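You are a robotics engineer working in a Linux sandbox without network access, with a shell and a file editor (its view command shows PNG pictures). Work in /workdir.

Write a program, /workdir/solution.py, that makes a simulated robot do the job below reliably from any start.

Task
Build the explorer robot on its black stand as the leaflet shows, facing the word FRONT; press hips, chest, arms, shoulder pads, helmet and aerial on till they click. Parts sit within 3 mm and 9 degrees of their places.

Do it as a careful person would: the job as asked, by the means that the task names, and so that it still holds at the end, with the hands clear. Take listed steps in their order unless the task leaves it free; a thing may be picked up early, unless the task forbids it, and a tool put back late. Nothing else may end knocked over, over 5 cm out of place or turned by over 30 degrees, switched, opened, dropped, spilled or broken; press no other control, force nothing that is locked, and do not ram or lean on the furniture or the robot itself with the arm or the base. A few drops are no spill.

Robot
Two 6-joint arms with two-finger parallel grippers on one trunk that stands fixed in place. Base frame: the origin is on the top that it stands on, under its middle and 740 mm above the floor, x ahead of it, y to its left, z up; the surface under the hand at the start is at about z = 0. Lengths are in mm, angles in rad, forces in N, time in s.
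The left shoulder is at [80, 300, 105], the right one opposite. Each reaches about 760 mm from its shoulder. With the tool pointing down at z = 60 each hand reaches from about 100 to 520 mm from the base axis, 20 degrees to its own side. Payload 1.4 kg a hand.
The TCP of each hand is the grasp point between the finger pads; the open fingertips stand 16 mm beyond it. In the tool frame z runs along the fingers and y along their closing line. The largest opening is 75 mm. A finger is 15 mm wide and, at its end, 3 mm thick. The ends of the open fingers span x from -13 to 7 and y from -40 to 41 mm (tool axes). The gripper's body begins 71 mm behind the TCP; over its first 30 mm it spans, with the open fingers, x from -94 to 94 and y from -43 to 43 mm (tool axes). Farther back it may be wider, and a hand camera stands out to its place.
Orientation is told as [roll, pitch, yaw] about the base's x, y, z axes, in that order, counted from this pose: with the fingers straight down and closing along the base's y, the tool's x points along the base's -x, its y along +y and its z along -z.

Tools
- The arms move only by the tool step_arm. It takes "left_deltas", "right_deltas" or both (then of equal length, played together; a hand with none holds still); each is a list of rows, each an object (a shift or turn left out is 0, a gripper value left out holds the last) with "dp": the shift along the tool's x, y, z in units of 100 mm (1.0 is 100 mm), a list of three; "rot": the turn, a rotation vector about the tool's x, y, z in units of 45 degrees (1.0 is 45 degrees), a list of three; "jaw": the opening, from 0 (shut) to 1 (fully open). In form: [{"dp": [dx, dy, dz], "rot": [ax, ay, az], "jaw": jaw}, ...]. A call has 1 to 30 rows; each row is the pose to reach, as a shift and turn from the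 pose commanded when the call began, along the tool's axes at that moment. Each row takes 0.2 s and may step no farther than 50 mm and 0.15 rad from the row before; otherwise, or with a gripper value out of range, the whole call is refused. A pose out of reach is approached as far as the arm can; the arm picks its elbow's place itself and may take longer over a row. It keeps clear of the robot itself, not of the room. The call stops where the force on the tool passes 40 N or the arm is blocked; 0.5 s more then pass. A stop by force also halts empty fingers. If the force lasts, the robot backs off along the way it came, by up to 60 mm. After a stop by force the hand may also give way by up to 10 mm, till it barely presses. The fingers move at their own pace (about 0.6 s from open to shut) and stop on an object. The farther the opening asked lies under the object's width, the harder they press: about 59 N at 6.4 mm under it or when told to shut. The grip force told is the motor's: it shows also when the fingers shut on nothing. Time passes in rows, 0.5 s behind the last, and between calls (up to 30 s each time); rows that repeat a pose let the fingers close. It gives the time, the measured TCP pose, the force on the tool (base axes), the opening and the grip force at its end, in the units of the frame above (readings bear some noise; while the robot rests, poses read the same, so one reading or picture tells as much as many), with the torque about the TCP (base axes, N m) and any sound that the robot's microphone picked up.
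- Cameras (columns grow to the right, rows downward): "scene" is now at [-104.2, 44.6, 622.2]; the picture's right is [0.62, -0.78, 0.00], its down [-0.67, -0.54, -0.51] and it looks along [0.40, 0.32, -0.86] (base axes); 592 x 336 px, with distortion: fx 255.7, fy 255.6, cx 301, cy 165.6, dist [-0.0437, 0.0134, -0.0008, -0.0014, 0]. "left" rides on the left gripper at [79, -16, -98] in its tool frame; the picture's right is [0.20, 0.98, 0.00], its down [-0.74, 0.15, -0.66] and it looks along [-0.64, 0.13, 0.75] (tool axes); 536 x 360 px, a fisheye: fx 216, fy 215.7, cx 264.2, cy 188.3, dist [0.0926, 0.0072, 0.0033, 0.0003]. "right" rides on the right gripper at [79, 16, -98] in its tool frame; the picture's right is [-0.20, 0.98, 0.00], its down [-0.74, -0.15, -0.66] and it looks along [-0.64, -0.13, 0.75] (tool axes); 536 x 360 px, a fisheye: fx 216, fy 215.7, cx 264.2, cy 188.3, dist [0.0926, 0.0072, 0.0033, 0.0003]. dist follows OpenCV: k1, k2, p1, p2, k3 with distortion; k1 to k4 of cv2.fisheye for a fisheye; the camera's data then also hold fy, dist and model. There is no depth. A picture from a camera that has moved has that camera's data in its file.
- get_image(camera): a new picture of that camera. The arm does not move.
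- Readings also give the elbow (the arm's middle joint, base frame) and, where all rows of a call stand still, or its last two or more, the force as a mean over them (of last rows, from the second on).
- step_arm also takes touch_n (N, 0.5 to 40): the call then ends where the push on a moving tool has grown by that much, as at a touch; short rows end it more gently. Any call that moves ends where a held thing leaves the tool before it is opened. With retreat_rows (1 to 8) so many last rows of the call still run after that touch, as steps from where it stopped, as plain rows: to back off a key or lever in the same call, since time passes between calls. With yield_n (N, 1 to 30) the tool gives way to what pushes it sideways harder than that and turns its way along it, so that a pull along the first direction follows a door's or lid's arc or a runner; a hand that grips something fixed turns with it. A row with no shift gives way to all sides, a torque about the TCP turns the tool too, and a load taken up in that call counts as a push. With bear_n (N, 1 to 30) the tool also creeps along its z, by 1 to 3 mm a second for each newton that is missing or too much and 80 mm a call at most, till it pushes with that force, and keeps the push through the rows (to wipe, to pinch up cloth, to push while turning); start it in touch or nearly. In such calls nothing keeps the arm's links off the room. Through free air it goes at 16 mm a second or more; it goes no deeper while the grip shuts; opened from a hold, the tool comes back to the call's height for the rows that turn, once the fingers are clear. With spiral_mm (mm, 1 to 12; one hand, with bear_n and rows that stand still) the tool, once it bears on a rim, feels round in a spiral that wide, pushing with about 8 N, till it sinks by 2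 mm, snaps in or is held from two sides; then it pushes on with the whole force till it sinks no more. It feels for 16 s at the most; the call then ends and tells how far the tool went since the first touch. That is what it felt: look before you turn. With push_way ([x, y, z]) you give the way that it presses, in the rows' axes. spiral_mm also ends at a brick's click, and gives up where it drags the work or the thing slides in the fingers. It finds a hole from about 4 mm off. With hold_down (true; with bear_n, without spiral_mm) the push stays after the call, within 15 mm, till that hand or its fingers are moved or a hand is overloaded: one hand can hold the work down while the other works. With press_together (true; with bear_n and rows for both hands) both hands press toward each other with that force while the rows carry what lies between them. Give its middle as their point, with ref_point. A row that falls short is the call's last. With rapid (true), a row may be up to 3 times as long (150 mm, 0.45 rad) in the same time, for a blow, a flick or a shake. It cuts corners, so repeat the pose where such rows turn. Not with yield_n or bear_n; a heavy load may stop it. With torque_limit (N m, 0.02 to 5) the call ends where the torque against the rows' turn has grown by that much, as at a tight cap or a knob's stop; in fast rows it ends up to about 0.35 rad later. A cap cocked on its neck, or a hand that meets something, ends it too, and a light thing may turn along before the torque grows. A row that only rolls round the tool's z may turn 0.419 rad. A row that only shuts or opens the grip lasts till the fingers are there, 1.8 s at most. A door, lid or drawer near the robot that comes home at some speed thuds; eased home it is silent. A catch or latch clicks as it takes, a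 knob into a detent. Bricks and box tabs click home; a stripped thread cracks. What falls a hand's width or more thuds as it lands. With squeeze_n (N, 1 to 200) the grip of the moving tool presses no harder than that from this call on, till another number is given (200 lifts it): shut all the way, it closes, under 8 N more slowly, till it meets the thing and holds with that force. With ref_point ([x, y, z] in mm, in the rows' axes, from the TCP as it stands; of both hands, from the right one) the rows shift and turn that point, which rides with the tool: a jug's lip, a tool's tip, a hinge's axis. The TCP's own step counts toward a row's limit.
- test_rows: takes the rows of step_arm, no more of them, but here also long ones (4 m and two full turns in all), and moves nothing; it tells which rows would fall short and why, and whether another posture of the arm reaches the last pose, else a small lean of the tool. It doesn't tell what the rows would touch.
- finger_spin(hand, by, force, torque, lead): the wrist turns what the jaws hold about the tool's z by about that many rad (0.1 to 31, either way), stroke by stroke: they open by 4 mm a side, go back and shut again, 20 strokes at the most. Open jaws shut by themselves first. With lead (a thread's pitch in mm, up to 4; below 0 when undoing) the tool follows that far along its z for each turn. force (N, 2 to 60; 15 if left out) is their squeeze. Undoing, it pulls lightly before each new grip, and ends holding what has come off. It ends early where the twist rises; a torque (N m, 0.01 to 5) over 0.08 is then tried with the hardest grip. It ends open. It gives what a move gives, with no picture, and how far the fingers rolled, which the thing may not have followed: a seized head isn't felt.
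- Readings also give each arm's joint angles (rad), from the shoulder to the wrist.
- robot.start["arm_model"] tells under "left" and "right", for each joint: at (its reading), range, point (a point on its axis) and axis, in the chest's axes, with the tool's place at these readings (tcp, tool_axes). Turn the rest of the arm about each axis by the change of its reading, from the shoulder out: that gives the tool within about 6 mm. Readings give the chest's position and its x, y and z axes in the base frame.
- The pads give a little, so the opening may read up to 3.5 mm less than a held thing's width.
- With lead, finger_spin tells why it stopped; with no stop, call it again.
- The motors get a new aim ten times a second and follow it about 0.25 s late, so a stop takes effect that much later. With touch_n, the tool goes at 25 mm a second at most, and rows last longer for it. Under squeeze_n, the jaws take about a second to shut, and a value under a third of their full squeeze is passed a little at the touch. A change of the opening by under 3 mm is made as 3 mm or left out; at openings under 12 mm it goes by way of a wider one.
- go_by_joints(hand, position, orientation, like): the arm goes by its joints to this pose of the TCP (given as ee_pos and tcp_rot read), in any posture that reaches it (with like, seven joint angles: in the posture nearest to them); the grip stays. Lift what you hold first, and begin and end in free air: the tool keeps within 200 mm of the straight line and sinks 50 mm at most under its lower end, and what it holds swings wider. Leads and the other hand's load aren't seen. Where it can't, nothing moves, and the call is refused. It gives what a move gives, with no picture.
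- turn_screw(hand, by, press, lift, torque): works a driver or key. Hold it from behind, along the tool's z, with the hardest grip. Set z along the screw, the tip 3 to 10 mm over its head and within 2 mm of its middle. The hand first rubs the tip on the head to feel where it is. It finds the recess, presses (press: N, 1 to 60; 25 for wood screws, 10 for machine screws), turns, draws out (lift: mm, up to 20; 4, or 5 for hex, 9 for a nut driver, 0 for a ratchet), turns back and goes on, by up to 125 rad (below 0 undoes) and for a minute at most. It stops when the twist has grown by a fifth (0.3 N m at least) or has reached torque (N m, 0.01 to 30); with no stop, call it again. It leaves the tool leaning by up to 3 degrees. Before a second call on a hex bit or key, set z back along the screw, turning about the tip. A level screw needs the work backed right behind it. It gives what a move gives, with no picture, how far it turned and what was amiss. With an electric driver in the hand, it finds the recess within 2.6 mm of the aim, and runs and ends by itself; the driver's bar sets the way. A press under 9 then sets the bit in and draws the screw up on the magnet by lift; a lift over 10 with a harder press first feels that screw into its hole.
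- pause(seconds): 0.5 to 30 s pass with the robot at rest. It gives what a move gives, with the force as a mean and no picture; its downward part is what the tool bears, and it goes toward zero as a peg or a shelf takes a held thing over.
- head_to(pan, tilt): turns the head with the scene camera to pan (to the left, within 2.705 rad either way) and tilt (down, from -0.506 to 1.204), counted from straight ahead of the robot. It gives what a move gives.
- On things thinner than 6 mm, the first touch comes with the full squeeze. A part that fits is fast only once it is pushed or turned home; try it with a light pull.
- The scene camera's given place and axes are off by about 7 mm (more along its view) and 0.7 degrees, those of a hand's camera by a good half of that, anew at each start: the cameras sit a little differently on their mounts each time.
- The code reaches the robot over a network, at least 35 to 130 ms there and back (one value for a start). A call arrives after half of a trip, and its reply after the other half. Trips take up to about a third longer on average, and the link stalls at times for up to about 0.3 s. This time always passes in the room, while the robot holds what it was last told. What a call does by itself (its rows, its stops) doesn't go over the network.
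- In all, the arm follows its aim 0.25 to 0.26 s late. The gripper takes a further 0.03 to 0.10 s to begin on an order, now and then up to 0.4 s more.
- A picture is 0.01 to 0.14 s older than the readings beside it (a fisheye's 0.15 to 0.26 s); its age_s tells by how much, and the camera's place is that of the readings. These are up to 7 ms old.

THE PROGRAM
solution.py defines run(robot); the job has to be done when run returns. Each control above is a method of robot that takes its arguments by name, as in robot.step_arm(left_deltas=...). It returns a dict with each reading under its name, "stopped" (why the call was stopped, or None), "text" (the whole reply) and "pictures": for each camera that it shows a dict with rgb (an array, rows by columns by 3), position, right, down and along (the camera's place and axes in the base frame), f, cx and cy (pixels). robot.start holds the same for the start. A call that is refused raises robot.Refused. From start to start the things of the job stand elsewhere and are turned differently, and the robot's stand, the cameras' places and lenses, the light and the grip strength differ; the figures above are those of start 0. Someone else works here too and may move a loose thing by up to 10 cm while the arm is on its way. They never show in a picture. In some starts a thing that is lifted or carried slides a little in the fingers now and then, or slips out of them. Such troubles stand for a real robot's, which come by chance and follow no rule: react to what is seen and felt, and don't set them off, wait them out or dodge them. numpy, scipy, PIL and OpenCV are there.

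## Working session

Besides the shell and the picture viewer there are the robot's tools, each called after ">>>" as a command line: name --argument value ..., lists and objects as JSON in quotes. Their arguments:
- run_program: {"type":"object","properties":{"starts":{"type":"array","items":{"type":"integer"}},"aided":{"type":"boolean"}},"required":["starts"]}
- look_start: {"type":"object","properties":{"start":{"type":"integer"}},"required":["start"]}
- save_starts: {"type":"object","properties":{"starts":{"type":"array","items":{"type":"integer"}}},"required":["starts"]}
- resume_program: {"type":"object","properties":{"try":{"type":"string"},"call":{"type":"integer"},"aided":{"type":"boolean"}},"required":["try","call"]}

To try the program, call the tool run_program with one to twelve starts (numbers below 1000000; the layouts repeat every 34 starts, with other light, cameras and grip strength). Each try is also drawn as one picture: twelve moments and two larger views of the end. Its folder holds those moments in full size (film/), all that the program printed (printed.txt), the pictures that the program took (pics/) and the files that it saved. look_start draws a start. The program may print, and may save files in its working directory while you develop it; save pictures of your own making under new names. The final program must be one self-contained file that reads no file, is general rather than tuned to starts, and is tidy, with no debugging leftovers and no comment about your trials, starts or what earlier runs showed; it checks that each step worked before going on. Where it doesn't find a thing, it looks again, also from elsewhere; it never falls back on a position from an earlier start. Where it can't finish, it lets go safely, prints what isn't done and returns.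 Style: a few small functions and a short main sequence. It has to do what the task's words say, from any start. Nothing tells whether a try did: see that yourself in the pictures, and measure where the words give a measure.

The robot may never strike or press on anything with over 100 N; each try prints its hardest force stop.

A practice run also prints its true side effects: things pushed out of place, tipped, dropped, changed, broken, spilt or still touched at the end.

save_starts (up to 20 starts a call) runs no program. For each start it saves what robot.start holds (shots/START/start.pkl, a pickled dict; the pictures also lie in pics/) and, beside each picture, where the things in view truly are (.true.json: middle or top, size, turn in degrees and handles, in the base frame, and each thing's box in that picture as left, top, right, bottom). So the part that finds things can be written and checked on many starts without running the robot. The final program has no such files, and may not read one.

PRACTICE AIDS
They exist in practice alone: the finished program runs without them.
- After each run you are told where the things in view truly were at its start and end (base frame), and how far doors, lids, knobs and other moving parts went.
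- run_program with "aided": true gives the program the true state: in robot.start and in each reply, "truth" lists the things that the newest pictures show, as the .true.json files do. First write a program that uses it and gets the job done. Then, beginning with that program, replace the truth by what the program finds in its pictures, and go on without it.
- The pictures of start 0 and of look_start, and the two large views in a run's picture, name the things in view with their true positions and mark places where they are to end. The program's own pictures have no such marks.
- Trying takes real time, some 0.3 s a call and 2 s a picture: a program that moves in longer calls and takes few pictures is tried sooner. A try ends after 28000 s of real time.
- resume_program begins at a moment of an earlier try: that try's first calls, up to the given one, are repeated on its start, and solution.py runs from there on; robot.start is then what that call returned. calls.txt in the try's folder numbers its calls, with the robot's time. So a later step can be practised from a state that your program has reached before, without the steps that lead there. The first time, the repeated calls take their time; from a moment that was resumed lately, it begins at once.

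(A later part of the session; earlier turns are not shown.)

```bash
cd /workdir && cat bench.py parts.py devrun.py devsol.py
```

```text
from plan import *

def note(*words):
    print(*[np.round(w, 2) if isinstance(w, (float, np.ndarray)) else w for w in words])

def about_base(azimuth, radius, z, pitch, twist=0, roll=0):
    return pose(tool(azimuth, pitch, roll) @ rz(np.radians(twist)), rz(np.radians(azimuth)) @ [radius, 0, 0] + [60, 300, z])

# Tool poses about the arm's base from which its camera sees the whole work area.
SURVEY = np.array([(8, 290, 185, 14, 0, 0), (-12, 250, 185, 12, 10, 0), (-38, 240, 185, 12, -10, 8), (-62, 300, 170, 10, 15, -8),
                   (-72, 190, 140, 0, 0, 0), (-45, 140, 130, 0, -20, 0), (-5, 150, 135, 0, -30, 10), (28, 250, 180, 12, -25, 0),
                   (34, 400, 180, 20, -30, -10), (22, 480, 195, 34, 0, 0), (6, 440, 200, 30, 15, 8), (-20, 360, 205, 22, 45, 0)])

class Seat:
    """A part's place on the thing that takes it."""

    def __init__(self, kind, support, offset, entry, click, facing):
        self.kind, self.support, self.offset, self.entry, self.click, self.facing = kind, support, offset, entry, click, facing

    def at(self, height=0.0):
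        """The part's pose so high above its place; within the play of its peg it faces as the stand does."""
        T = self.support.pose @ pose(p=self.offset)
        return lifted(T @ pose(rz(np.clip(difference(self.facing.pose, T)[5], -.07, .07))), height)

    def height_of(self, thing):
        """How high above this place a thing is that has started on its peg or in its hole; else None."""
        x, y, z = apply(inv(self.at()) @ thing.pose, self.kind.mouth) - self.kind.mouth
        return z if thing.kind is self.kind and thing.upright and np.hypot(x, y) < 5 and -15 < z < self.entry - 3 else None

class Bench:
    """What stands where, and the arm's ways between it."""

    def __init__(self, robot):
        self.arm, self.dice = Arm(robot), np.random.default_rng(0)
        self.things, self.built, self.held, self.in_hand, self.stale = [], [], None, None, False

    def all(self, kind):
        return [t for t in self.things if t.kind is kind]

    def loose(self):
        return [t for t in self.things if t.kind.grips and t not in self.built and t is not self.held]

    def on_table(self, thing):
        return apply(thing.pose, thing.shape.points)[:, 2].min() < 2.5

    def seat(self):
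        """The place of the next part, or of the last when all are on."""
        kind, support, *fit = STEPS[min(len(self.built), len(STEPS) - 1)]
        stand = self.all(STAND)[0]
        return Seat(kind, stand if support is None else self.built[support], *fit, stand)

    def obstacles(self, *but):
        return [(t.shape, t.pose) for t in self.things if t not in but and t is not self.held] + [(BODY, self.arm.cal.trunk())]

    def near(self, thing, pics):
        return in_the_way(self.obstacles(thing), thing.shape, thing.pose, pics)

    def way(self, T, opening=None):
        """Corners of a free way to a tool pose, or None."""
        arm, load = self.arm, self.held and (self.held.shape, self.in_hand)
        arm.fix = np.eye(4)
        return route(arm, arm.joints(T), max(arm.width, opening or 0), self.obstacles(), load) if margin(arm.joints(T)) > 0 else None

    def travel(self, T, opening=None):
        arm, way = self.arm, self.way(T, opening)
        if way is None:
            raise Trouble("no free way")
        path = []
        for a, b in zip([arm.q] + way, way):
            n = int(np.abs(b - a) @ SWEEP / 45) + 1
            path += [a + (b - a) * k / n for k in range(1, n + 1)]
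        arm.follow(path, opening)
        if arm.strays():
            note("  STRAYS", arm.q - arm.aim)
            arm.take_over()
            arm.follow(way[-1:])

    def look(self):
        """A picture; where it shows bare table in a thing's place, the bench is marked for a new survey."""
        pic = self.arm.look()
        for thing in self.loose():
            uv, _, _, area = pixels_over(pic, thing.shape, thing.pose, 200)
            if len(uv) * area > 200 and np.median(likeness(sample(pic.tints, uv)[:, None], np.array([MAT, WOOD]), 1).max(1)) > .6:
                note("  gone?", thing.kind.name, len(uv) * area)
                self.stale = True
        return pic

    def first_survey(self):
        arm, pics = self.arm, []
        arm.follow([raised(arm.q, height) for height in (140, 160, 180)], rest=0)
        for k, place in enumerate(SURVEY):
            with suppress(Trouble):
                arm.follow([ik(about_base(*place))], (50, 25, 8, 35, 75)[k % 5])
                pics.append(arm.snap())
        self.take_stock(arm.calibrate(pics), False)

    def survey(self, pics):
        """Looks over the work area again, from other places than before, adding to these pictures."""
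        arm = self.arm
        nearer = lambda place: np.linalg.norm(about_base(*place)[:3, 3] - arm.tool()[:3, 3])
        for place in np.roll(SURVEY, -np.argmin([nearer(place) for place in SURVEY]), 0):
            for _ in range(12):
                T = arm.cal.trunk() @ about_base(*place + self.dice.uniform(-1, 1, 6) * [10, 50, 25, 8, 25, 10])
                q = arm.joints(T)
                if margin(q) > .05 and clearance(arm, q, OPEN, self.obstacles(), far=31) > 30:
                    with suppress(Trouble):
                        self.travel(T, self.dice.choice([5, 40, OPEN]))
                        pics.append(arm.look())
                    break
        self.take_stock(pics, True)

    def take_stock(self, pics, fallen, doubted=()):
        """Keeps the things that the pictures still show in their places (all but the doubted, if some are), and looks for the others."""
        self.stale, was, stood = False, self.things, [t.pose for t in self.all(STAND)]
        self.things = list(self.built)
        scene = Scene(pics, self.obstacles())
        for thing in was:
            if thing not in self.built and thing not in doubted and (doubted or thing.kind is LEAFLET or scene.confirms(thing, was)):
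                self.things.append(scene.add(thing))
        self.things += [] if self.all(STAND) else scene.find([STAND], 80, 6) or [t for t in was if t.kind is STAND]
        if not self.all(STAND):
            return
        stand, seat = self.all(STAND)[0], self.seat()
        if stood:
            self.carry_along(stand, stood[0])
        self.things += [] if self.all(LEAFLET) else scene.find_leaflet(stand)
        if fallen and not doubted and seat.kind in self.missing():
            self.things += scene.find_among(seat.kind, [seat.at(height) for height in np.arange(0, seat.entry, 3)])
        self.things += scene.find([kind for kind in self.missing() if kind not in (LEAFLET, FLAG, LANTERN)], fallen=fallen)
        for rack, kind in itertools.product(self.all(RACK), [kind for kind in (FLAG, LANTERN) if kind in self.missing()]):
            self.things += scene.find_among(kind, [rack.pose @ pose(rz(yaw), (0, y, RACK_FLOOR)) for y in (-32, 32)
                                                   for yaw in np.radians(np.arange(0, 360 / kind.turns, 15))])
        if fallen:
            self.things += scene.find([kind for kind in self.missing() if kind.grips], 16, 12, True)
        for thing in self.loose():
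            if thing.upright and thing not in was:
                period = 2 * np.pi / thing.kind.turns
                thing.pose = thing.pose @ pose(rz(period * np.rint(difference(stand.pose, thing.pose)[5] / period)))
        note("found", len(self.things), "missing", [kind.name for kind in self.missing()], [(t.kind.name, *t.pose[:2, 3].round().tolist(), t.pose[2, :3].round(1).tolist()) for t in self.things if fallen and t not in was])

    def carry_along(self, stand, stood):
        """If the stand has been moved from where it stood, what is built on it has gone with it."""
        stand.pose = stand.pose @ pose(rz(np.pi * (stand.pose[:3, 0] @ stood[:3, 0] < 0)))
        if np.linalg.norm(difference(stand.pose, stood) * [1, 1, 1, 50, 50, 50]) > 5:
            for thing in self.built:
                thing.pose = stand.pose @ inv(stood) @ thing.pose

    def missing(self):
        kinds = [STAND, LEAFLET, RACK] + [step[0] for step in STEPS]
        for thing in self.things:
            kinds.remove(thing.kind)
        return kinds
from fit import *

RACK_FLOOR = 4.0
SLANT = [unit(X + Y), unit(X - Y)]

class Kind:
    """A sort of part: its shape, and where it can be gripped as (point, closing axis, width, drawback)."""

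    def __init__(self, name, solids, grips=(), turns=1, mouth=0, lean=0):
        self.name, self.shape, self.grips, self.turns = name, Shape(*solids), grips, turns
        self.mouth, self.round = np.array([0, 0, mouth]), turns > 4
        self.lean = moved(np.eye(4), np.r_[0, 0, 0, 0, lean, 0], self.mouth)
        self.spins = [pose(rz(2 * np.pi * k / turns)) for k in range(turns)]
        self.paints = np.setdiff1d(self.shape.paint, [HOLE])

    @cached_property
    def inside(self):
        """Points that fill the part."""
        points = np.random.default_rng(0).uniform(self.shape.low, self.shape.high, (20000, 3))
        return points[self.shape.gap(np.eye(4), points) < 0]

    @cached_property
    def centre(self):
        return self.inside.mean(0) * ([0, 0, 1] if self.round else 1)

    def tilted(self, T, axis):
        """The part, resting at T, tilted about an axis by most of what would tip it over."""
        poses = [moved(T, np.r_[0 * Z, axis * a], apply(T, self.centre)) for a in np.radians(range(0, 72, 3))]
        rises = [-apply(U, self.shape.points)[:, 2].min() for U in poses]
        k = int(.75 * np.argmax(np.diff(rises, append=-9) < 0))
        return lifted(poses[k], rises[k])

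    @cached_property
    def rests(self):
        """The poses in which it can lie on the table, each with how far it may tip from there."""
        shape, centre, found = self.shape, self.centre, []
        for normal in ConvexHull(shape.points).equations[:, :3]:
            R = Rot.align_vectors([-Z], [normal])[0].as_matrix()
            points = (shape.points - centre) @ R.T
            height = -points[:, 2].min()
            foot = ConvexHull(points[points[:, 2] < .4 - height, :2], qhull_options="QJ")
            lean = -foot.equations[:, 2].max() / height
            if lean > .02:
                found.append((-lean, len(found), pose(R, (0, 0, height) - R @ centre * Z)))
        rests = []
        for lean, _, T in sorted(found):
            if all(T[2, :3] @ S[:3, :3] @ U[2, :3] < .965 for U, _ in rests for S in self.spins):
                rests.append((T, -lean))
        return rests

class Thing:
    def __init__(self, kind, T):
        self.kind, self.shape, self.pose = kind, kind.shape, T

    @property
    def middle(self):
        return apply(self.pose, self.shape.middle)

    @property
    def upright(self):
        return self.pose[2, 2] > .97

    @property
    def freedom(self):
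        """How firmly a fit is held to the thing's pose: one that lies, or stands in a hole, may lean."""
        return STANDING if self.upright and self.pose[2, 3] < 2 else LEANING

def socket(z, width):
    return "hole", block(z, z + .05, width, width)

def bore(z, width, **at):
    return "hole", rod(z, z + .05, width, **at)

def arm_kind(name, s):
    x = s * 18.2
    return Kind(name, [("white", block(63, 75, 17, 16.6, x=s * .5)), ("white", block(18, 75, 18, 18, 1.4, x=x)),
                       ("white", block(0, 18, 20, 45, 3.3, x=x, y=-11.5)), ("grey", block(0, 22, 20, 20, 2.6, x=x, y=-44)),
                       socket(75, 7.9), bore(22, 8.6, x=x, y=-44)],
                [((s * 6, 0, 68), Y, 18, 0), ((x, 0, 62), Y, 18, 1), ((s * 9.6, 0, 69), X, 35, 1), ((x, 0, 40), Y, 18, 4)], mouth=63, lean=-s * .06)

BOOT = Kind("boot", [("purple", block(0, 8.8, 28, 44, 3, y=-4) + ring(16, 24, 26, 2.5, y=1)),
                     ("grey", block(0, 4.8, 22, 9.3, 2, y=-29.4) + ring(8.8, 22, 3.2, 1.5, y=-27.8)), socket(16, 10.3)],
            [((0, 0, 7), X, 28, 0), ((0, -8, 6), Y, 52, 8)])
KNEE = [(s * w / 2, y, z) for z, w, out in ((24, 9, -15), (33, 17.5, -20.6), (43.6, 12.4, -15.7)) for y in (out, -11.5) for s in (-1, 1)]
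SHIN = Kind("shin", [("white", ring(0, 28, 29, 4) + ring(15.5, 28, 31, 4, y=1) + ring(44, 22.3, 23.4, 3.2)), ("purple", KNEE), socket(44, 10.3)],
            [((0, 0, 14), X, 28, 0), ((0, 1, 12), Y, 31, 6)])
THIGH = Kind("thigh", [("grey", ring(0, 22, 22, 4) + ring(18, 26, 26, 4) + ring(36, 22, 22, 4)), socket(36, 10.3)],
             [((0, 0, 18), X, 26, 0), ((0, 0, 18), Y, 26, 0)], 4)
HIPS = Kind("hips", [("white", block(0, 12, 68, 28, 4) + ring(20, 58.5, 26.4, 4)), ("white", peg(20, 50, 11.6, 2.5)),
                     ("orange", block(2, 16.5, 15.6, 6, y=-14.6))],
            [((0, -1.8, 10), Y, 31.6, 0), ((0, 0, 33), X, 11.6, 1), ((0, 0, 33), Y, 11.6, 1)])
WAIST = Kind("waist", [("black", ring(0, 30, 22, 4) + ring(8, 34, 26, 4) + ring(16, 30, 22, 4)), socket(16, 12.3)],
             [((0, 0, 8), X, 34, 0), ((0, 0, 8), Y, 26, 0)], 2)
CHEST = Kind("chest", [("purple", ring(0, 45.5, 30, 4) + ring(26, 60, 36, 5, y=-1) + ring(46, 56, 30, 5)), ("grey", peg(46, 58, 9.6, 2.4)),
                       ("white", block(20, 35.5, 23.5, 6, y=-18.1)), ("grey", block(6, 12, 24, 28, y=30)), ("grey", peg(12, 24.5, 7.2, 2.5, y=32.3))]
             + [("grey", solid) for s in (-1, 1) for solid in (block(14, 30, 19, 20, x=s * 36.8), peg(30, 53.7, 7.1, 2.4, x=s * 39))],
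             [((0, -2, 30), Y, 38, 0), ((0, 0, 55), X, 9.6, 3), ((0, 0, 55), Y, 9.6, 3), ((38, 0, 24), Y, 20, 6), ((-38, 0, 24), Y, 20, 6),
              ((0, 34, 9), X, 24, 6), ((0, 0, 5), X, 51, 8)])
RIGHT_ARM, LEFT_ARM = arm_kind("right arm", -1), arm_kind("left arm", 1)
PAD = Kind("shoulder pad", [("orange", block(0, 10, 20, 28, 3) + ring(16, 14.3, 18.5, 3))], [((0, 0, 7), X, 20, 0), ((0, 0, 7), Y, 28, 0)], 2)
BACKPACK = Kind("backpack", [("grey", block(0, 22, 59, 24, 4)), bore(22, 16.8, x=18), bore(22, 16.8, x=-18)],
                [((0, 0, 14), X, 59, 0), ((0, 0, 14), Y, 24, 0), ((0, 6, 16), X, 59, 1), ((0, -6, 16), X, 59, 1)], 2)
TANK = Kind("tank", [("blue", disc(0, 13.5) + rod(1.3, 36.2, 16) + disc(42.2, 9.2)), ("grey", rod(42.2, 46, 5))], [((0, 0, 32), X, 16, 0), ((0, 0, 23), Z, 46, 6)], 24)
HELMET = Kind("helmet", [("white", ring(0, 24.3, 24.3, 4.3) + block(8, 23, 32, 30, 4.7) + ring(30, 22.4, 22.4, 4.4)), ("white", peg(30, 38.4, 6.1, 2)),
                         ("visor", block(11.2, 20, 22, 5, y=-14.6))],
              [((0, 0, 15), X, 32, 0), ((0, -1, 15), Y, 32, 0)] + [((0, 0, 15), axis, 37.2, 4) for axis in SLANT])
RODS = [[(s * x, y, z) for x, z in ((8.2, 7.6), (5.6, 10), (23.9, 24.8), (21.3, 27.4)) for y in (-2.1, 2.1)] for s in (-1, 1)]
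AERIAL = Kind("aerial", [("orange", block(0, 13.6, 16, 16, 2))] + [("orange", solid) for solid in RODS],
              [((0, 0, 8), Y, 16, 0), ((0, 0, 14.5), Y, 16, 1), ((0, 0, 24.8), X, 47.8, 12)], 2)
FLAG = Kind("flag", [("grey", rod(0, 88, 8)), ("green", [(x, y, z) for y in (-.5, .5) for x, z in ((4, 63), (4, 86), (32, 74.5))])],
            [((0, 0, 48), rz(a) @ X, 8, 0) for a in np.radians(range(0, 180, 15))])
LANTERN = Kind("lantern", [("black", rod(0, 26.7, 7.8)), ("yellow", rod(26.7, 44, 14)), ("yellow", disc(44, 14) + rod(52.4, 57, 22))],
               [((0, 0, 36), X, 14, 1), ((0, 0, 55), X, 22, 0)], 24)
STAND = Kind("stand", [("black", ring(0, 132, 96, 17, y=-4) + ring(16, 124.4, 88.4, 15, y=-4))] + [("grey", peg(16, 124.2, 9.5, 3, x=x)) for x in (-21, 21)])
LEAFLET = Kind("leaflet", [("white", [(x, y, z) for x in (-210, 210) for y, z in ((-96, 0), (96, 0), (50, 265), (45, 265))])])
RACK = Kind("rack", [("black", block(0, 20, 28, 96, 3)), bore(20, 9.4, y=32), bore(20, 9.4, y=-32)], turns=2)

# The leaflet's steps: the part's kind, the step that carries it (None: the stand), its seat on that,
# how far above the seat it begins to engage, and whether it clicks.
STEPS = [(BOOT, None, (-21, 0, 16), 108, False), (BOOT, None, (21, 0, 16), 108, False),
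         (SHIN, None, (-21, 0, 32), 92, False), (SHIN, None, (21, 0, 32), 92, False),
         (THIGH, None, (-21, 0, 76), 48, False), (THIGH, None, (21, 0, 76), 48, False),
         (HIPS, None, (0, 0, 112.5), 11.7, True), (WAIST, 6, (0, 0, 19.6), 30.4, False), (CHEST, 6, (0, 0, 36), 14, True),
         (RIGHT_ARM, 8, (-39, 0, -32), 22.7, True), (LEFT_ARM, 8, (39, 0, -32), 22.7, True),
         (PAD, 8, (-39, 0, 43), 10.7, True), (PAD, 8, (39, 0, 43), 10.7, True),
         (BACKPACK, 8, (0, 32.3, 12), 12.5, False), (TANK, 13, (-18, 0, 6), 16, False), (TANK, 13, (18, 0, 6), 16, False),
         (HELMET, 8, (0, 0, 46), 12, True), (AERIAL, 16, (0, 0, 30), 8.4, True),
         (FLAG, 9, (-18.2, -44, 4), 18, False), (LANTERN, 10, (18.2, -44, 4), 18, False)]
import sys, os, json, pickle, time, traceback
sys.path.insert(0,'/workdir')
from job import *
np.set_printoptions(precision=2,suppress=True,linewidth=200)
KINDS={'purple boot':BOOT,'white shin':SHIN,'grey thigh':THIGH,'black waist':WAIST,'blue air tank':TANK,'grey backpack':BACKPACK,'flag':FLAG,'yellow lantern':LANTERN,
 'white hip block':HIPS,'purple chest':CHEST,'orange shoulder pad':PAD,'white helmet':HELMET,'orange aerial':AERIAL,'figure stand':STAND}
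LEAF=LEAFLET
def from_truth(n):
    out=[]
    for t in json.load(open(f'/workdir/runs/007_start{n}/truth.json')):
        k=KINDS.get(t['name'])
        if t['name']=='white arm': k=LEFT_ARM if t['centre'][0]<330 else RIGHT_ARM
        yaw=t['yaw']
        if k is None and t['name']!='leaflet': continue
        if t['name']=='leaflet': k=LEAF; yaw=t['yaw']
        R=rz(np.radians(yaw)); T=pose(R,np.array(t['centre'])-R@k.shape.middle); T[2,3]=t['foot_top_z'][0]
        out.append(Thing(k,T))
        if k is LANTERN: out.append(Thing(RACK,pose(R,[*(np.array(t['centre'])+R@[0,32,0])[:2],0])))
    return out
class Logger:
    def __init__(s,robot): s.r=robot; s.Refused=robot.Refused; s.start=robot.start; s.log=[]
    def __getattr__(s,name):
        f=getattr(s.r,name)
        def g(**kw):
            r=f(**kw); s.log.append((name,kw,{k:v for k,v in r.items() if k!='pictures'})); return r
        return g
ALL={k.name:k for k in list(globals().values()) if isinstance(k,Kind)}
class Pk(pickle.Pickler):
    def persistent_id(s,o):
        if isinstance(o,Kind): return ('k',o.name)
        if isinstance(o,Shape):
            for k in ALL.values():
                if k.shape is o: return ('s',k.name)
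        if isinstance(o,Logger): return ('r',0)
class Un(pickle.Unpickler):
    def persistent_load(s,i): return s.robot if i[0]=='r' else ALL[i[1]] if i[0]=='k' else ALL[i[1]].shape
SHOTS=[]; CUR={}; T0=time.time()
_look=Arm.look
def logged(self):
    job=CUR['job']; p=_look(self); c=copy.copy(p); c.rgb=p.rgb.astype(np.uint8); c.tints=None
    SHOTS.append((c,[(t.kind.name,t.pose.copy()) for t in job.things],job.held and job.held.kind.name,job.in_hand,len(job.arm.robot.log))); return p
Arm.look=logged
def save_state(job,step):
    Pk(open(f'state{step}.pkl','wb')).dump(job); print('%d %s (call %d) wall %d cpu %d'%(step,STEPS[step][0].name,len(job.arm.robot.log)+CUR.get('base',0),time.time()-T0,time.process_time()))
def resume(robot,run,step,base):
    start=os.getcwd().split('_')[-1]
    u=Un(open(f'/workdir/runs/{run:03d}_{start}/state{step}.pkl','rb')); u.robot=Logger(robot); job=CUR['job']=u.load(); CUR['base']=base; return job
def setup(robot):
    job=CUR['job']=Job(Logger(robot))
    job.first_survey()
    return job
def gauge(job,truth):
    t=next(t for t in truth if t['name']=='figure stand'); R=rz(np.radians(t['yaw'])); T=pose(R,np.array(t['centre'])-R@STAND.shape.middle); T[2,3]=0
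    return T@inv(job.all(STAND)[0].pose)
def drive(robot,first=0,last=20,res=None):
    go(resume(robot,*res) if res else setup(robot),first,last)
def go(job,first,last):
    try:
        for step in range(first,last):
            save_state(job,step)
            if not job.complete(step): break
        if last==20: job.leave()
    except Exception: traceback.print_exc(file=sys.stdout)
    finish(job); print(' '*1500)
def finish(job):
    pickle.dump((SHOTS,job.arm.robot.log),open('log.pkl','wb'))
import sys; sys.path.insert(0,'/workdir')
from devrun import *
def run(robot): drive(robot)
```

```bash
cd /workdir && cat kin.py scene.py fit.py
```

```text
import copy
import itertools
from collections import namedtuple
from contextlib import suppress
from functools import cached_property, lru_cache

import cv2
import numpy as np
from scipy.spatial import ConvexHull
from scipy.spatial.transform import Rotation as Rot

# ---------------------------------------------------------------- poses and the left arm's kinematics

X, Y, Z = np.eye(3)
DOWN = np.diag([-1.0, 1.0, -1.0])
BASE, HAND = np.array([60.0, 300, 105]), np.array([-44, 0, -166.25])
SWEEP = np.array([500, 500, 400, 250, 200, 120])  # about how far the hand moves for a radian of each joint
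# The elbow is kept off its full stretch, where the arm does not follow its rows.
LIMITS = np.array([[-2.583, 3.019], [-1.536, 2.059], [0.42, 3.054], [-1.536, 1.536], [0.035, 3.107], [-2.059, 2.059]])


def rx(a):
    c, s = np.cos(a), np.sin(a)
    return np.array([[1, 0, 0], [0, c, -s], [0, s, c]])


def ry(a):
    c, s = np.cos(a), np.sin(a)
    return np.array([[c, 0, s], [0, 1, 0], [-s, 0, c]])


def rz(a):
    c, s = np.cos(a), np.sin(a)
    return np.array([[c, -s, 0], [s, c, 0], [0, 0, 1]])


def pose(R=np.eye(3), p=(0, 0, 0)):
    T = np.eye(4)
    T[:3, :3], T[:3, 3] = R, p
    return T


def inv(T):
    return pose(T[:3, :3].T, -T[:3, :3].T @ T[:3, 3])


def apply(T, points):
    return points @ T[:3, :3].T + T[:3, 3]


def unit(v):
    return v / np.linalg.norm(v, axis=-1, keepdims=True)


def turn(w):
    return Rot.from_rotvec(w).as_matrix()


def rotvec(T):
    return Rot.from_matrix(T[:3, :3]).as_rotvec()


def difference(A, B):
    """The shift and the rotation vector that lead from pose B to pose A."""
    return np.r_[A[:3, 3] - B[:3, 3], rotvec(A[:3, :3] @ B[:3, :3].T)]


def shifted(T, d):
    return pose(turn(d[3:]) @ T[:3, :3], T[:3, 3] + d[:3])


def moved(T, d, pivot):
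    return pose(p=pivot + d[:3]) @ pose(turn(d[3:])) @ pose(p=-pivot) @ T


def lifted(T, height):
    return pose(p=(0, 0, height)) @ T


def tool(yaw, lean, roll=0):
    """The tool's axes when it heads towards yaw and leans outward from pointing down (degrees)."""
    return rz(np.radians(yaw)) @ ry(-np.radians(lean)) @ rx(np.radians(roll)) @ DOWN


def chain(q):
    """The tool's pose, and a point and the axis of each joint."""
    A = rz(-q[0])
    shoulder = BASE + A @ [20, 0, 0]
    elbow = shoulder + A @ ry(q[1]) @ [0, 0, 264]
    wrist = elbow + A @ ry(q[1] + q[2] - np.pi / 2) @ [245, 0, 60]
    B = A @ ry(q[1] + q[2] + q[3] - np.pi)
    knuckle = wrist + B @ [0, 0, -74]
    C = B @ rx(q[4] - np.pi / 2) @ rz(q[5])
    return (pose(C @ DOWN, knuckle + C @ HAND), np.array([BASE, shoulder, elbow, wrist, knuckle, knuckle]),
            np.array([-Z, A[:, 1], A[:, 1], A[:, 1], B[:, 0], C[:, 2]]))


def fk(q):
    return chain(q)[0]


def jac(q, point=np.zeros(3)):
    """How a point of the tool shifts, and the tool turns, with each joint."""
    T, points, axes = chain(q)
    return np.vstack([np.cross(axes, apply(T, point) - points).T, axes.T])


def links(q):
    """Middles and radii of balls that hold the elbow, the forearm and the wrist motors."""
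    _, points, axes = chain(q)
    forearm = points[3] - np.outer(np.linspace(0, 245, 9), rz(-q[0]) @ ry(q[1] + q[2] - np.pi / 2) @ X)
    return np.vstack([forearm, points[2], points[4], points[4] + 58 * axes[4]]), np.array([42, 40, 38, 38, 38, 40, 45, 55, 58, 58, 42, 42])


def weight_lever(q):
    """The lever of the hand's weight about each joint."""
    return -jac(q, np.array([-40, 0, -110]))[2]


def ik(T):
    """Joint angles for a tool pose, or for a list of them; not a number where it is out of reach."""
    C = T[..., :3, :3] @ DOWN
    x, y, z = (T[..., :3, 3] - C @ HAND - BASE).T
    yaw, rows = np.arctan2(y, x), np.moveaxis(C, (-2, -1), (0, 1))
    ahead, side = np.cos(yaw) * rows[0] + np.sin(yaw) * rows[1], np.cos(yaw) * rows[1] - np.sin(yaw) * rows[0]
    pitch, forearm = np.arctan2(ahead[2], rows[2, 2]), np.hypot(245, 60)
    out, up = np.hypot(x, y) + 74 * np.sin(pitch) - 20, z + 74 * np.cos(pitch)
    with np.errstate(invalid="ignore"):
        bend = np.arccos((out ** 2 + up ** 2 - 264 ** 2 - forearm ** 2) / (2 * 264 * forearm))
    shoulder = np.arctan2(out, up) - np.arctan2(forearm * np.sin(bend), 264 + forearm * np.cos(bend))
    elbow = bend + np.arctan2(60, 245)
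    return np.array([-yaw, shoulder, elbow, pitch + np.pi - shoulder - elbow, np.arccos(np.clip(side[2], -1, 1)), np.arctan2(side[0], side[1])]).T


def margin(q):
    """How far the joints keep from their stops; below zero where they cannot take these angles."""
    return np.fmax(np.minimum(q - LIMITS[:, 0], LIMITS[:, 1] - q).min(-1), -1)


def read_pose(reply):
    return pose(Rot.from_euler("xyz", reply["left_tcp_rot"]).as_matrix() @ DOWN, reply["left_ee_pos"])
from parts import *


def pixels_over(pic, shape, T, most=np.inf):
    """The pixels (about most of them at the most) that a shape covers: place, distance, face, and the area that each stands for."""
    corners = pic.project(apply(T, shape.dots))
    low, high = np.maximum(corners.min(0), 0), np.minimum(corners.max(0), np.array(pic.rgb.shape[1::-1]) - 1)
    step = max(1, np.sqrt(np.maximum(high - low, 0).prod() / most))
    uv = np.stack(np.meshgrid(*[np.arange(np.ceil(a), b, step) for a, b in zip(low, high)]), -1).reshape(-1, 2)
    reach, face = shape.cast(T, pic.pose[:3, 3], pic.rays(uv) @ pic.pose[:3, :3].T)
    hit = reach < np.inf
    return uv[hit], reach[hit], face[hit], step ** 2

class View:
    """A picture with what is known in it: for each pixel how far off the known thing is, and how well it or the table explains the tint."""

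    def __init__(self, pic, known):
        self.pic = pic
        self.explained = np.maximum(likeness(pic.tints, MAT, 1), likeness(pic.tints, WOOD, 1))
        y, x = np.indices(self.explained.shape)
        self.depth = np.where(np.hypot(x - pic.centre[0], y - pic.centre[1]) > 1.2 * pic.focal[0], 0, 1e4).astype(np.float32)
        self.depth[[0, -1]] = self.depth[:, [0, -1]] = 0
        for shape, T in [*pic.blockers, *known]:
            self.cover(shape, T)

    def cover(self, shape, T):
        uv, reach, face, _ = pixels_over(self.pic, shape, T)
        x, y = uv.astype(int).T
        front = reach < self.depth[y, x]
        x, y, face = x[front], y[front], face[front]
        self.explained[y, x] = likeness(self.pic.tints[y, x], shape.paint[face], shape.planes[face, :3] @ T[2, :3])
        depth = np.full_like(self.depth, 1e4)
        depth[y, x] = reach[front]
        self.depth = np.minimum(self.depth, cv2.erode(depth, np.ones((5, 5), np.uint8)))

    def index(self, uv):
        return tuple(np.clip(np.rint(uv[..., k]).astype(int), 0, self.depth.shape[1 - k] - 1) for k in (1, 0))

    def sees(self, points):
        """Whether nothing known hides the points, and their pixels."""
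        at = self.index(self.pic.project(points))
        return self.depth[at] > np.linalg.norm(points - self.pic.pose[:3, 3], axis=-1), at

    def gain(self, shape, T, shifts=np.zeros((1, 3)), most=300):
        """For each shift of a shape: how many pixels' worth it explains that nothing else does, and how many of its pixels show."""
        uv, reach, face, area = pixels_over(self.pic, shape, T, most)
        middle = apply(T, shape.middle)
        at = self.index(uv + (self.pic.project(middle + shifts) - self.pic.project(middle))[:, None])
        shown = (self.depth[at] > reach) * area
        like = likeness(self.pic.tints[at], shape.paint[face], shape.planes[face, :3] @ T[2, :3])
        return np.array([(shown * (like - self.explained[at])).sum(1), shown.sum(1)])

def slid(shape, T, views, span, steps=6, most=300):
    """The level shift of T, within span, that explains the views best: gain and pose."""
    shifts = np.array([(x, y, 0) for x in range(-steps, steps + 1) for y in range(-steps, steps + 1)]) * span / steps
    gain = sum(view.gain(shape, T, shifts, most)[0] for view in views)
    return gain.max(), pose(p=shifts[gain.argmax()]) @ T

def spun(T, angle, pivot):
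    return moved(T, np.r_[0, 0, 0, 0, 0, angle], pivot)

def match(kinds, place, views, known, span, fallen):
    """The thing of one of these kinds that best explains the views about a place, and how well its pixels and edges agree."""
    rough = []
    for kind in kinds:
        for rest, _ in kind.rests if fallen else [(np.eye(4), 1)]:
            foot = apply(rest, kind.shape.dots)
            foot = foot[foot[:, 2] < 10].mean(0) * [1, 1, 0]
            tries = [slid(kind.shape, pose(rz(yaw), place * [1, 1, 0]) @ pose(p=-foot) @ rest, views[:4], span, 5, 200)
                     for yaw in np.radians(np.arange(0, 360 / (kind.turns if rest[2, 2] > .99 else 1), 18))]
            rough += [(gain, T, kind) for k, (gain, T) in enumerate(tries) if gain >= max(tries[k - 1][0], tries[k + 1 - len(tries)][0])]
    rough.sort(key=lambda option: -option[0])
    likely = [Thing(kind, T) for gain, T, kind in rough if gain > .7 * rough[0][0] > 0]
    likely = [t for t in likely if t.upright][:3 if fallen else 5] + [t for t in likely if not t.upright][:5]
    if not likely:
        return None, 0
    thing = max(likely, key=lambda t: settle(t, views, known, span / 4)[0] * (1.15 if t.upright else 1))
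    return thing, settle_any_way(thing, views, known, 3)

def settle_any_way(thing, views, known, span):
    """Like settle, but also tries the quarter turns that would make the thing look different. Gives how well the best agrees."""
    count = 4 // min(thing.kind.turns, 4) if thing.upright else 1
    twins = [Thing(thing.kind, thing.pose @ pose(rz(k * np.pi / 2))) for k in range(count)]
    fits = np.array([settle(twin, views, known, span) for twin in twins])
    best = (fits[:, 0] * np.r_[1.02, np.ones(count - 1)]).argmax()
    thing.pose = twins[best].pose
    return fits[best, 1]

def settle(thing, views, known, span):
    """Fits a thing that stands about where it is thought to. Gives its gain, and how well its pixels and edges agree."""
    shape, pics = thing.shape, [view.pic for view in views]
    T = max([slid(shape, spun(thing.pose, a, thing.middle), views, span, 4) for a in (-.14, 0, .14)], key=lambda r: r[0])[1]
    others = in_the_way(known, shape, T, pics)
    thing.pose, share, _ = refine(shape, search(shape, T, pics, LEVEL, (4, 4, .2), others, steps=4), pics, thing.freedom, others)
    gain, area = sum(view.gain(shape, thing.pose, most=1500)[:, 0] for view in views)
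    return gain * (share + .3), gain / (area + 1) * share

def in_the_way(known, shape, T, pics):
    """Those of the known shapes that may hide this one in the pictures."""
    way = np.vstack([np.linspace(pic.pose[:3, 3], apply(T, shape.middle), 20) for pic in pics])
    return [(other, U) for other, U in known if other is not BODY and other.gap(U, way).min() < shape.radius]

class Scene:
    """Finds things in a set of posed pictures, one after the other, at the spots where no picture shows the table."""
    CELL = 3.0

    def __init__(self, pics, known):
        self.known = list(known)
        self.views = [View(pic, known) for pic in pics]
        x, y = np.meshgrid(np.arange(0, 860, self.CELL), np.arange(-210, 860, self.CELL))
        self.cells = np.dstack([x, y, np.full_like(x, 6)])

    def add(self, thing):
        self.known.append((thing.shape, thing.pose))
        for view in self.views:
            view.cover(thing.shape, thing.pose)
        return thing

    def unexplained(self):
        """For each cell, how sure the pictures are that something unknown stands there."""
        sights = [(view, *view.sees(self.cells)) for view in self.views]
        filled = np.min([np.where(shown, 1 - view.explained[at], 1) for view, shown, at in sights], 0)
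        return filled * (sum(shown for _, shown, _ in sights) > (len(sights) > 3))

    def spots(self, size, count):
        """The middles of unexplained patches of about this size, the clearest first."""
        known, untried = None, np.hypot(*(self.cells[..., :2] - [60, 300]).T).T < 800
        for _ in range(count):
            if known != len(self.known):
                known, filled = len(self.known), self.unexplained()
                clear = cv2.GaussianBlur(filled, (0, 0), size / 5 / self.CELL) - 1.5 * cv2.GaussianBlur(filled, (0, 0), (size + 25) / self.CELL)
            if (clear * untried).max() < .15:
                return
            place = self.cells.reshape(-1, 3)[(clear * untried).argmax()]
            yield place
            if known == len(self.known):
                untried &= np.linalg.norm(self.cells - place, axis=-1) > 25

    def views_of(self, place):
        around = place + np.array([[0, 0, 0], [12, 0, 10], [-12, 0, 10], [0, 12, 10], [0, -12, 10]])
        worth = [view.sees(around)[0].mean() ** 2 / np.linalg.norm(view.pic.pose[:3, 3] - place) for view in self.views]
        return [self.views[k] for k in np.argsort(worth)[:-7:-1] if worth[k] > 0]

    def confirms(self, thing, things):
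        """Whether the thing still stands about where it did; its pose is measured anew."""
        twin, views = Thing(thing.kind, thing.pose), self.views_of(thing.middle)
        others = [(t.shape, t.pose) for t in things if t is not thing]
        quality = settle(twin, views, others, 5)[1] if views else 1
        if DEBUG: print('    confirm', thing.kind.name, round(quality, 3))
        if quality > .07:
            thing.pose = twin.pose
        return quality > .07

    def find(self, kinds, size=22, tries=60, fallen=False):
        """Looks for one thing for each kind in the list; gives those that it finds."""
        missing, found, doubtful = list(kinds), [], []
        for place in self.spots(size, tries if kinds else 0):
            views = self.views_of(place)
            tints = np.vstack([view.pic.tints[view.sees(place + [[0, 0, 0], [0, 0, 8]])[1]] for view in views])[:, None]
            likely = [kind for kind in dict.fromkeys(missing) if likeness(tints, kind.paints).max(1).mean() > .2]
            thing, quality = match(likely, place, views, self.known, size, fallen)
            if DEBUG: print('   ', place[:2], len(views), len(likely), thing and thing.kind.name, round(quality, 3))
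            if quality > .09:
                missing.remove(thing.kind); found.append(self.add(thing))
            elif quality > .05:
                doubtful.append((thing, views))
            if not missing:
                return found
        for thing, views in doubtful:
            if thing.kind in missing and len(views) > min(2, len(self.views) - 1) and settle(thing, views, self.known, 4)[1] > .065:
                missing.remove(thing.kind); found.append(self.add(thing))
        return found

    def find_among(self, kind, poses):
        """Looks for a thing that can only have about one of these poses."""
        views = self.views_of(np.mean([apply(T, kind.shape.middle) for T in poses], 0))
        thing = Thing(kind, max(poses, key=lambda T: slid(kind.shape, T, views, 2, 1, 600)[0]) if views else None)
        quality = settle(thing, views, self.known, 1)[1] if views else 0
        if DEBUG: print('   ', kind.name, round(quality, 3))
        return [self.add(thing)] if quality > .06 else []

    def find_leaflet(self, stand):
        """The leaflet stands behind the stand: its foot is the straight edge of a wide unexplained patch."""
        filled = self.unexplained().astype(np.float32)
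        inside = [(x, -84, 0) for x in range(-200, 201, 20)]
        outside = [(x, -108, 0) for x in range(-220, 221, 20)] + [(x, y, 0) for x in (-228, 228) for y in (-92, -86)] * 2
        shifts = np.array([(x, y, 0) for x in range(-200, 201, 6) for y in range(140, 380, 5)])
        best = []
        for turn_by in np.radians(range(-16, 17, 2)):
            at = lambda points: apply(stand.pose, shifts[:, None] + np.array(points) @ rz(turn_by).T)[..., :2]
            level = lambda points: sample(filled, (at(points) - self.cells[0, 0, :2]) / self.CELL).mean(1)
            score = level(inside) - level(outside)
            best.append((score.max(), turn_by, tuple(shifts[score.argmax()])))
        score, turn_by, shift = max(best)
        pics, T = [view.pic for view in self.views], stand.pose @ pose(rz(turn_by), shift)
        for span in (24, 8):
            T = search(LEAFLET.shape, T, pics, LEVEL @ np.kron(np.eye(2), T[:3, :3].T), (span, span / 2, span / 600), [(stand.shape, stand.pose)])
        T, share, _ = refine(LEAFLET.shape, T, pics, STANDING, [(stand.shape, stand.pose)])
        if DEBUG: print('leaflet', score, share)
        return [self.add(Thing(LEAFLET, T))] if score > .5 else []
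DEBUG = False
from shapes import *

class Outline:
    """Points on the edges of a shape that a picture can show, each with the paints expected on its two sides."""

    def __init__(self, shape, T, pic, others=(), spacing=3.0):
        eye = pic.pose[:3, 3]; self.pic = pic; shape = pic.own or shape
        facing = shape.planes @ (inv(T) @ pic.pose[:, 3]) > 0
        a, b, f, g = shape.edges.T
        sharp = np.einsum("ij,ij->i", shape.planes[f, :3], shape.planes[g, :3]) < .9
        a, b, f, g = shape.edges[(facing[f] != facing[g]) | (facing[f] & sharp)].T
        corners = pic.project(apply(T, shape.points))
        count = np.minimum(np.linalg.norm(corners[a] - corners[b], axis=1) / spacing + .65, 60).astype(int)
        part = (np.arange(count.sum()) - np.repeat(np.cumsum(count) - count, count) + .5) / np.repeat(count, count)
        a, b, f = (np.repeat(v, count) for v in (a, b, f))
        P = apply(T, shape.points[a] + (shape.points[b] - shape.points[a]) * part[:, None])
        along = unit(shape.points[b] - shape.points[a]) @ T[:3, :3].T
        ray, far = unit(P - eye), np.linalg.norm(P - eye, axis=1)
        side = unit(np.cross(ray, along) + 1e-9)
        rays = unit(np.vstack([ray - side * .002, ray + side * .002]))
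        reach, face = shape.cast(T, eye, rays)
        paint, own = np.where(reach < np.inf, shape.paint[face], ANY), reach < np.inf
        for other, U in [*others, *pic.blockers]:
            d, k = other.cast(U, eye, rays)
            paint, own, reach = np.where(d < reach, other.paint[k], paint), own & (reach <= d), np.minimum(d, reach)
        reach, face, paint, own = (v.reshape(2, -1) for v in (reach, face, paint, own))
        mine = own & (shape.solid[face] == shape.solid[f])
        seen = mine.any(0) & (mine | (reach > far * .985)).all(0)
        flush = own.all(0) & (paint[0] == paint[1]) & ((shape.planes[face[0], :3] * shape.planes[face[1], :3]).sum(1) > .9)
        uv = pic.project(P)
        keep = seen & ~flush & pic.shows(uv)
        self.points, self.uv, self.paint, self.source = P[keep], uv[keep], paint[:, keep], (a[keep], b[keep], part[keep])
        step = pic.project(P + along * .1)[keep] - self.uv
        across = pic.project(P + side * .1)[keep] - self.uv
        self.normal = unit(step[:, ::-1] * [1, -1] + 1e-12)
        gain = (across * self.normal).sum(1) * 10
        self.normal *= np.sign(gain)[:, None]
        self.slope = side[keep] * np.abs(gain)[:, None]
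        self.weight = np.where(self.paint[0] == self.paint[1], .3, 1.0)

    def motion(self, pivot):
        """Pixels that each edge point moves across its edge for a shift, and a turn about pivot, of the shape."""
        return np.hstack([self.slope, np.cross(self.points - pivot, self.slope)])

    def profile(self, reach):
        """How well the picture shows each edge, and how steeply its colour changes, at half-pixel steps across it."""
        n = int(2 * reach); s = np.arange(-n - 5, n + 6) / 2
        uv = self.uv[:, None] + self.normal[:, None] * s[:, None]
        along = self.normal[:, None, ::-1] * [1, -1]
        c = sum(sample(self.pic.rgb, uv + k * along) for k in (-1, 0, 1)) / 3
        cut = lambda v, k: v[:, 5 + k:v.shape[1] - 5 + k]
        level = np.sqrt(cut(c, 0).sum(-1) + 30) * .8
        fine, wide = (np.linalg.norm(cut(c, k) - cut(c, -k), axis=-1) / level for k in (2, 5))
        peak = cut(np.pad(fine, ((0, 0), (5, 5)), "edge"), -2) + cut(np.pad(fine, ((0, 0), (5, 5)), "edge"), 2)
        strong = np.minimum(fine, wide) * np.clip(2 * fine / (peak + 1e-3), 0, 1.5) ** 2
        score = strong / (strong + 1.5)
        if self.pic.tints is not None:
            tints = sample(self.pic.tints, uv)
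            for k, way in ((0, -4), (1, 4)):
                mine, facing = self.paint[k, :, None], self.paint[1 - k, :, None]
                like = likeness(cut(tints, way), np.where(mine == ANY, facing, mine))
                score *= np.where(mine == ANY, 1 - .5 * like * (facing != ANY), np.minimum(.15 + 1.4 * like, 1))
        return score, fine * level

    def misses(self, reach):
        """Pixels from each edge point to the edge that the picture shows, and how far that can be trusted."""
        score, fine = self.profile(reach + .5)
        s = (np.arange(fine.shape[1]) - fine.shape[1] // 2) / 2
        l, m, r = fine[:, :-2], fine[:, 1:-1], fine[:, 2:]
        value = score[:, 1:-1] * (m >= l) * (m > r)
        i, k = np.arange(len(m)), (value / (1 + (s[1:-1] / reach) ** 2)).argmax(1)
        l, m, r = l[i, k], m[i, k], r[i, k]
        return s[1:-1][k] + np.clip((r - l) / (2 * m - l - r + 1e-6), -1, 1) / 4, value[i, k] * self.weight

def search(shape, T, pics, axes, spans, others=(), pivot=None, steps=7):
    """The best pose on a lattice about T; axes are the six-vectors of shift and turn along which it spans."""
    pivot = apply(T, shape.middle) if pivot is None else pivot
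    lattice = np.stack(np.meshgrid(*[np.linspace(-s, s, 2 * steps + 1) for s in spans]), -1).reshape(-1, len(spans)) @ axes
    total = np.zeros(len(lattice))
    for pic in pics:
        line = Outline(shape, T, pic, others, 4.0)
        if len(line.uv):
            offset = np.rint(2 * line.motion(pivot) @ lattice.T).astype(int)
            n = min(np.abs(offset).max() + 1, 120)
            score = line.profile(n / 2)[0]
            width = int(n / steps / 2) * 2 + 1
            score = cv2.blur(cv2.dilate(score, np.ones((1, width), np.uint8)), (width, 1))
            total += line.weight @ np.take_along_axis(score, np.clip(offset, -n, n) + n, 1)
    return moved(T, lattice[total.argmax()], pivot)

def refine(shape, T, pics, info, others=(), about=np.zeros(3), reaches=(3, 2, 1.5, 1.5)):
    """Fits the edges; info (6 by 6) ties the shape's point about, and its axes, to where they are.

    Gives the pose, the share of edges found and their number."""
    anchor = T @ pose(p=about)
    for reach in reaches:
        pivot = apply(T, about); J, e, w, full = [np.zeros((0, 6))], [[]], [[]], [[]]
        for pic in pics:
            line = Outline(shape, T, pic, others)
            if len(line.uv):
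                miss, trust = line.misses(reach)
                J.append(line.motion(pivot)); e.append(miss); w.append(trust); full.append(line.weight)
        J, e, w, full = (np.concatenate(v) for v in (J, e, w, full))
        d, off = np.zeros(6), difference(anchor, T @ pose(p=about))
        for scale in (reach / 2, reach / 3, reach / 3):
            W = w / (1 + ((e - J @ d) / scale) ** 2) ** 2
            d = np.linalg.solve(J.T * W @ J + info, J.T * W @ e + info @ off)
        T = moved(T, d, pivot)
    return T, float(W.sum() / (full.sum() + 3)), float(full.sum())

LEVEL = np.eye(6)[[0, 1, 5]]
STANDING = np.diag([1e-2, 1e-2, 1e4, 1e7, 1e7, 3.0])
LEANING = np.diag([1e-2, 1e-2, 3, 300, 300, 3.0])
```

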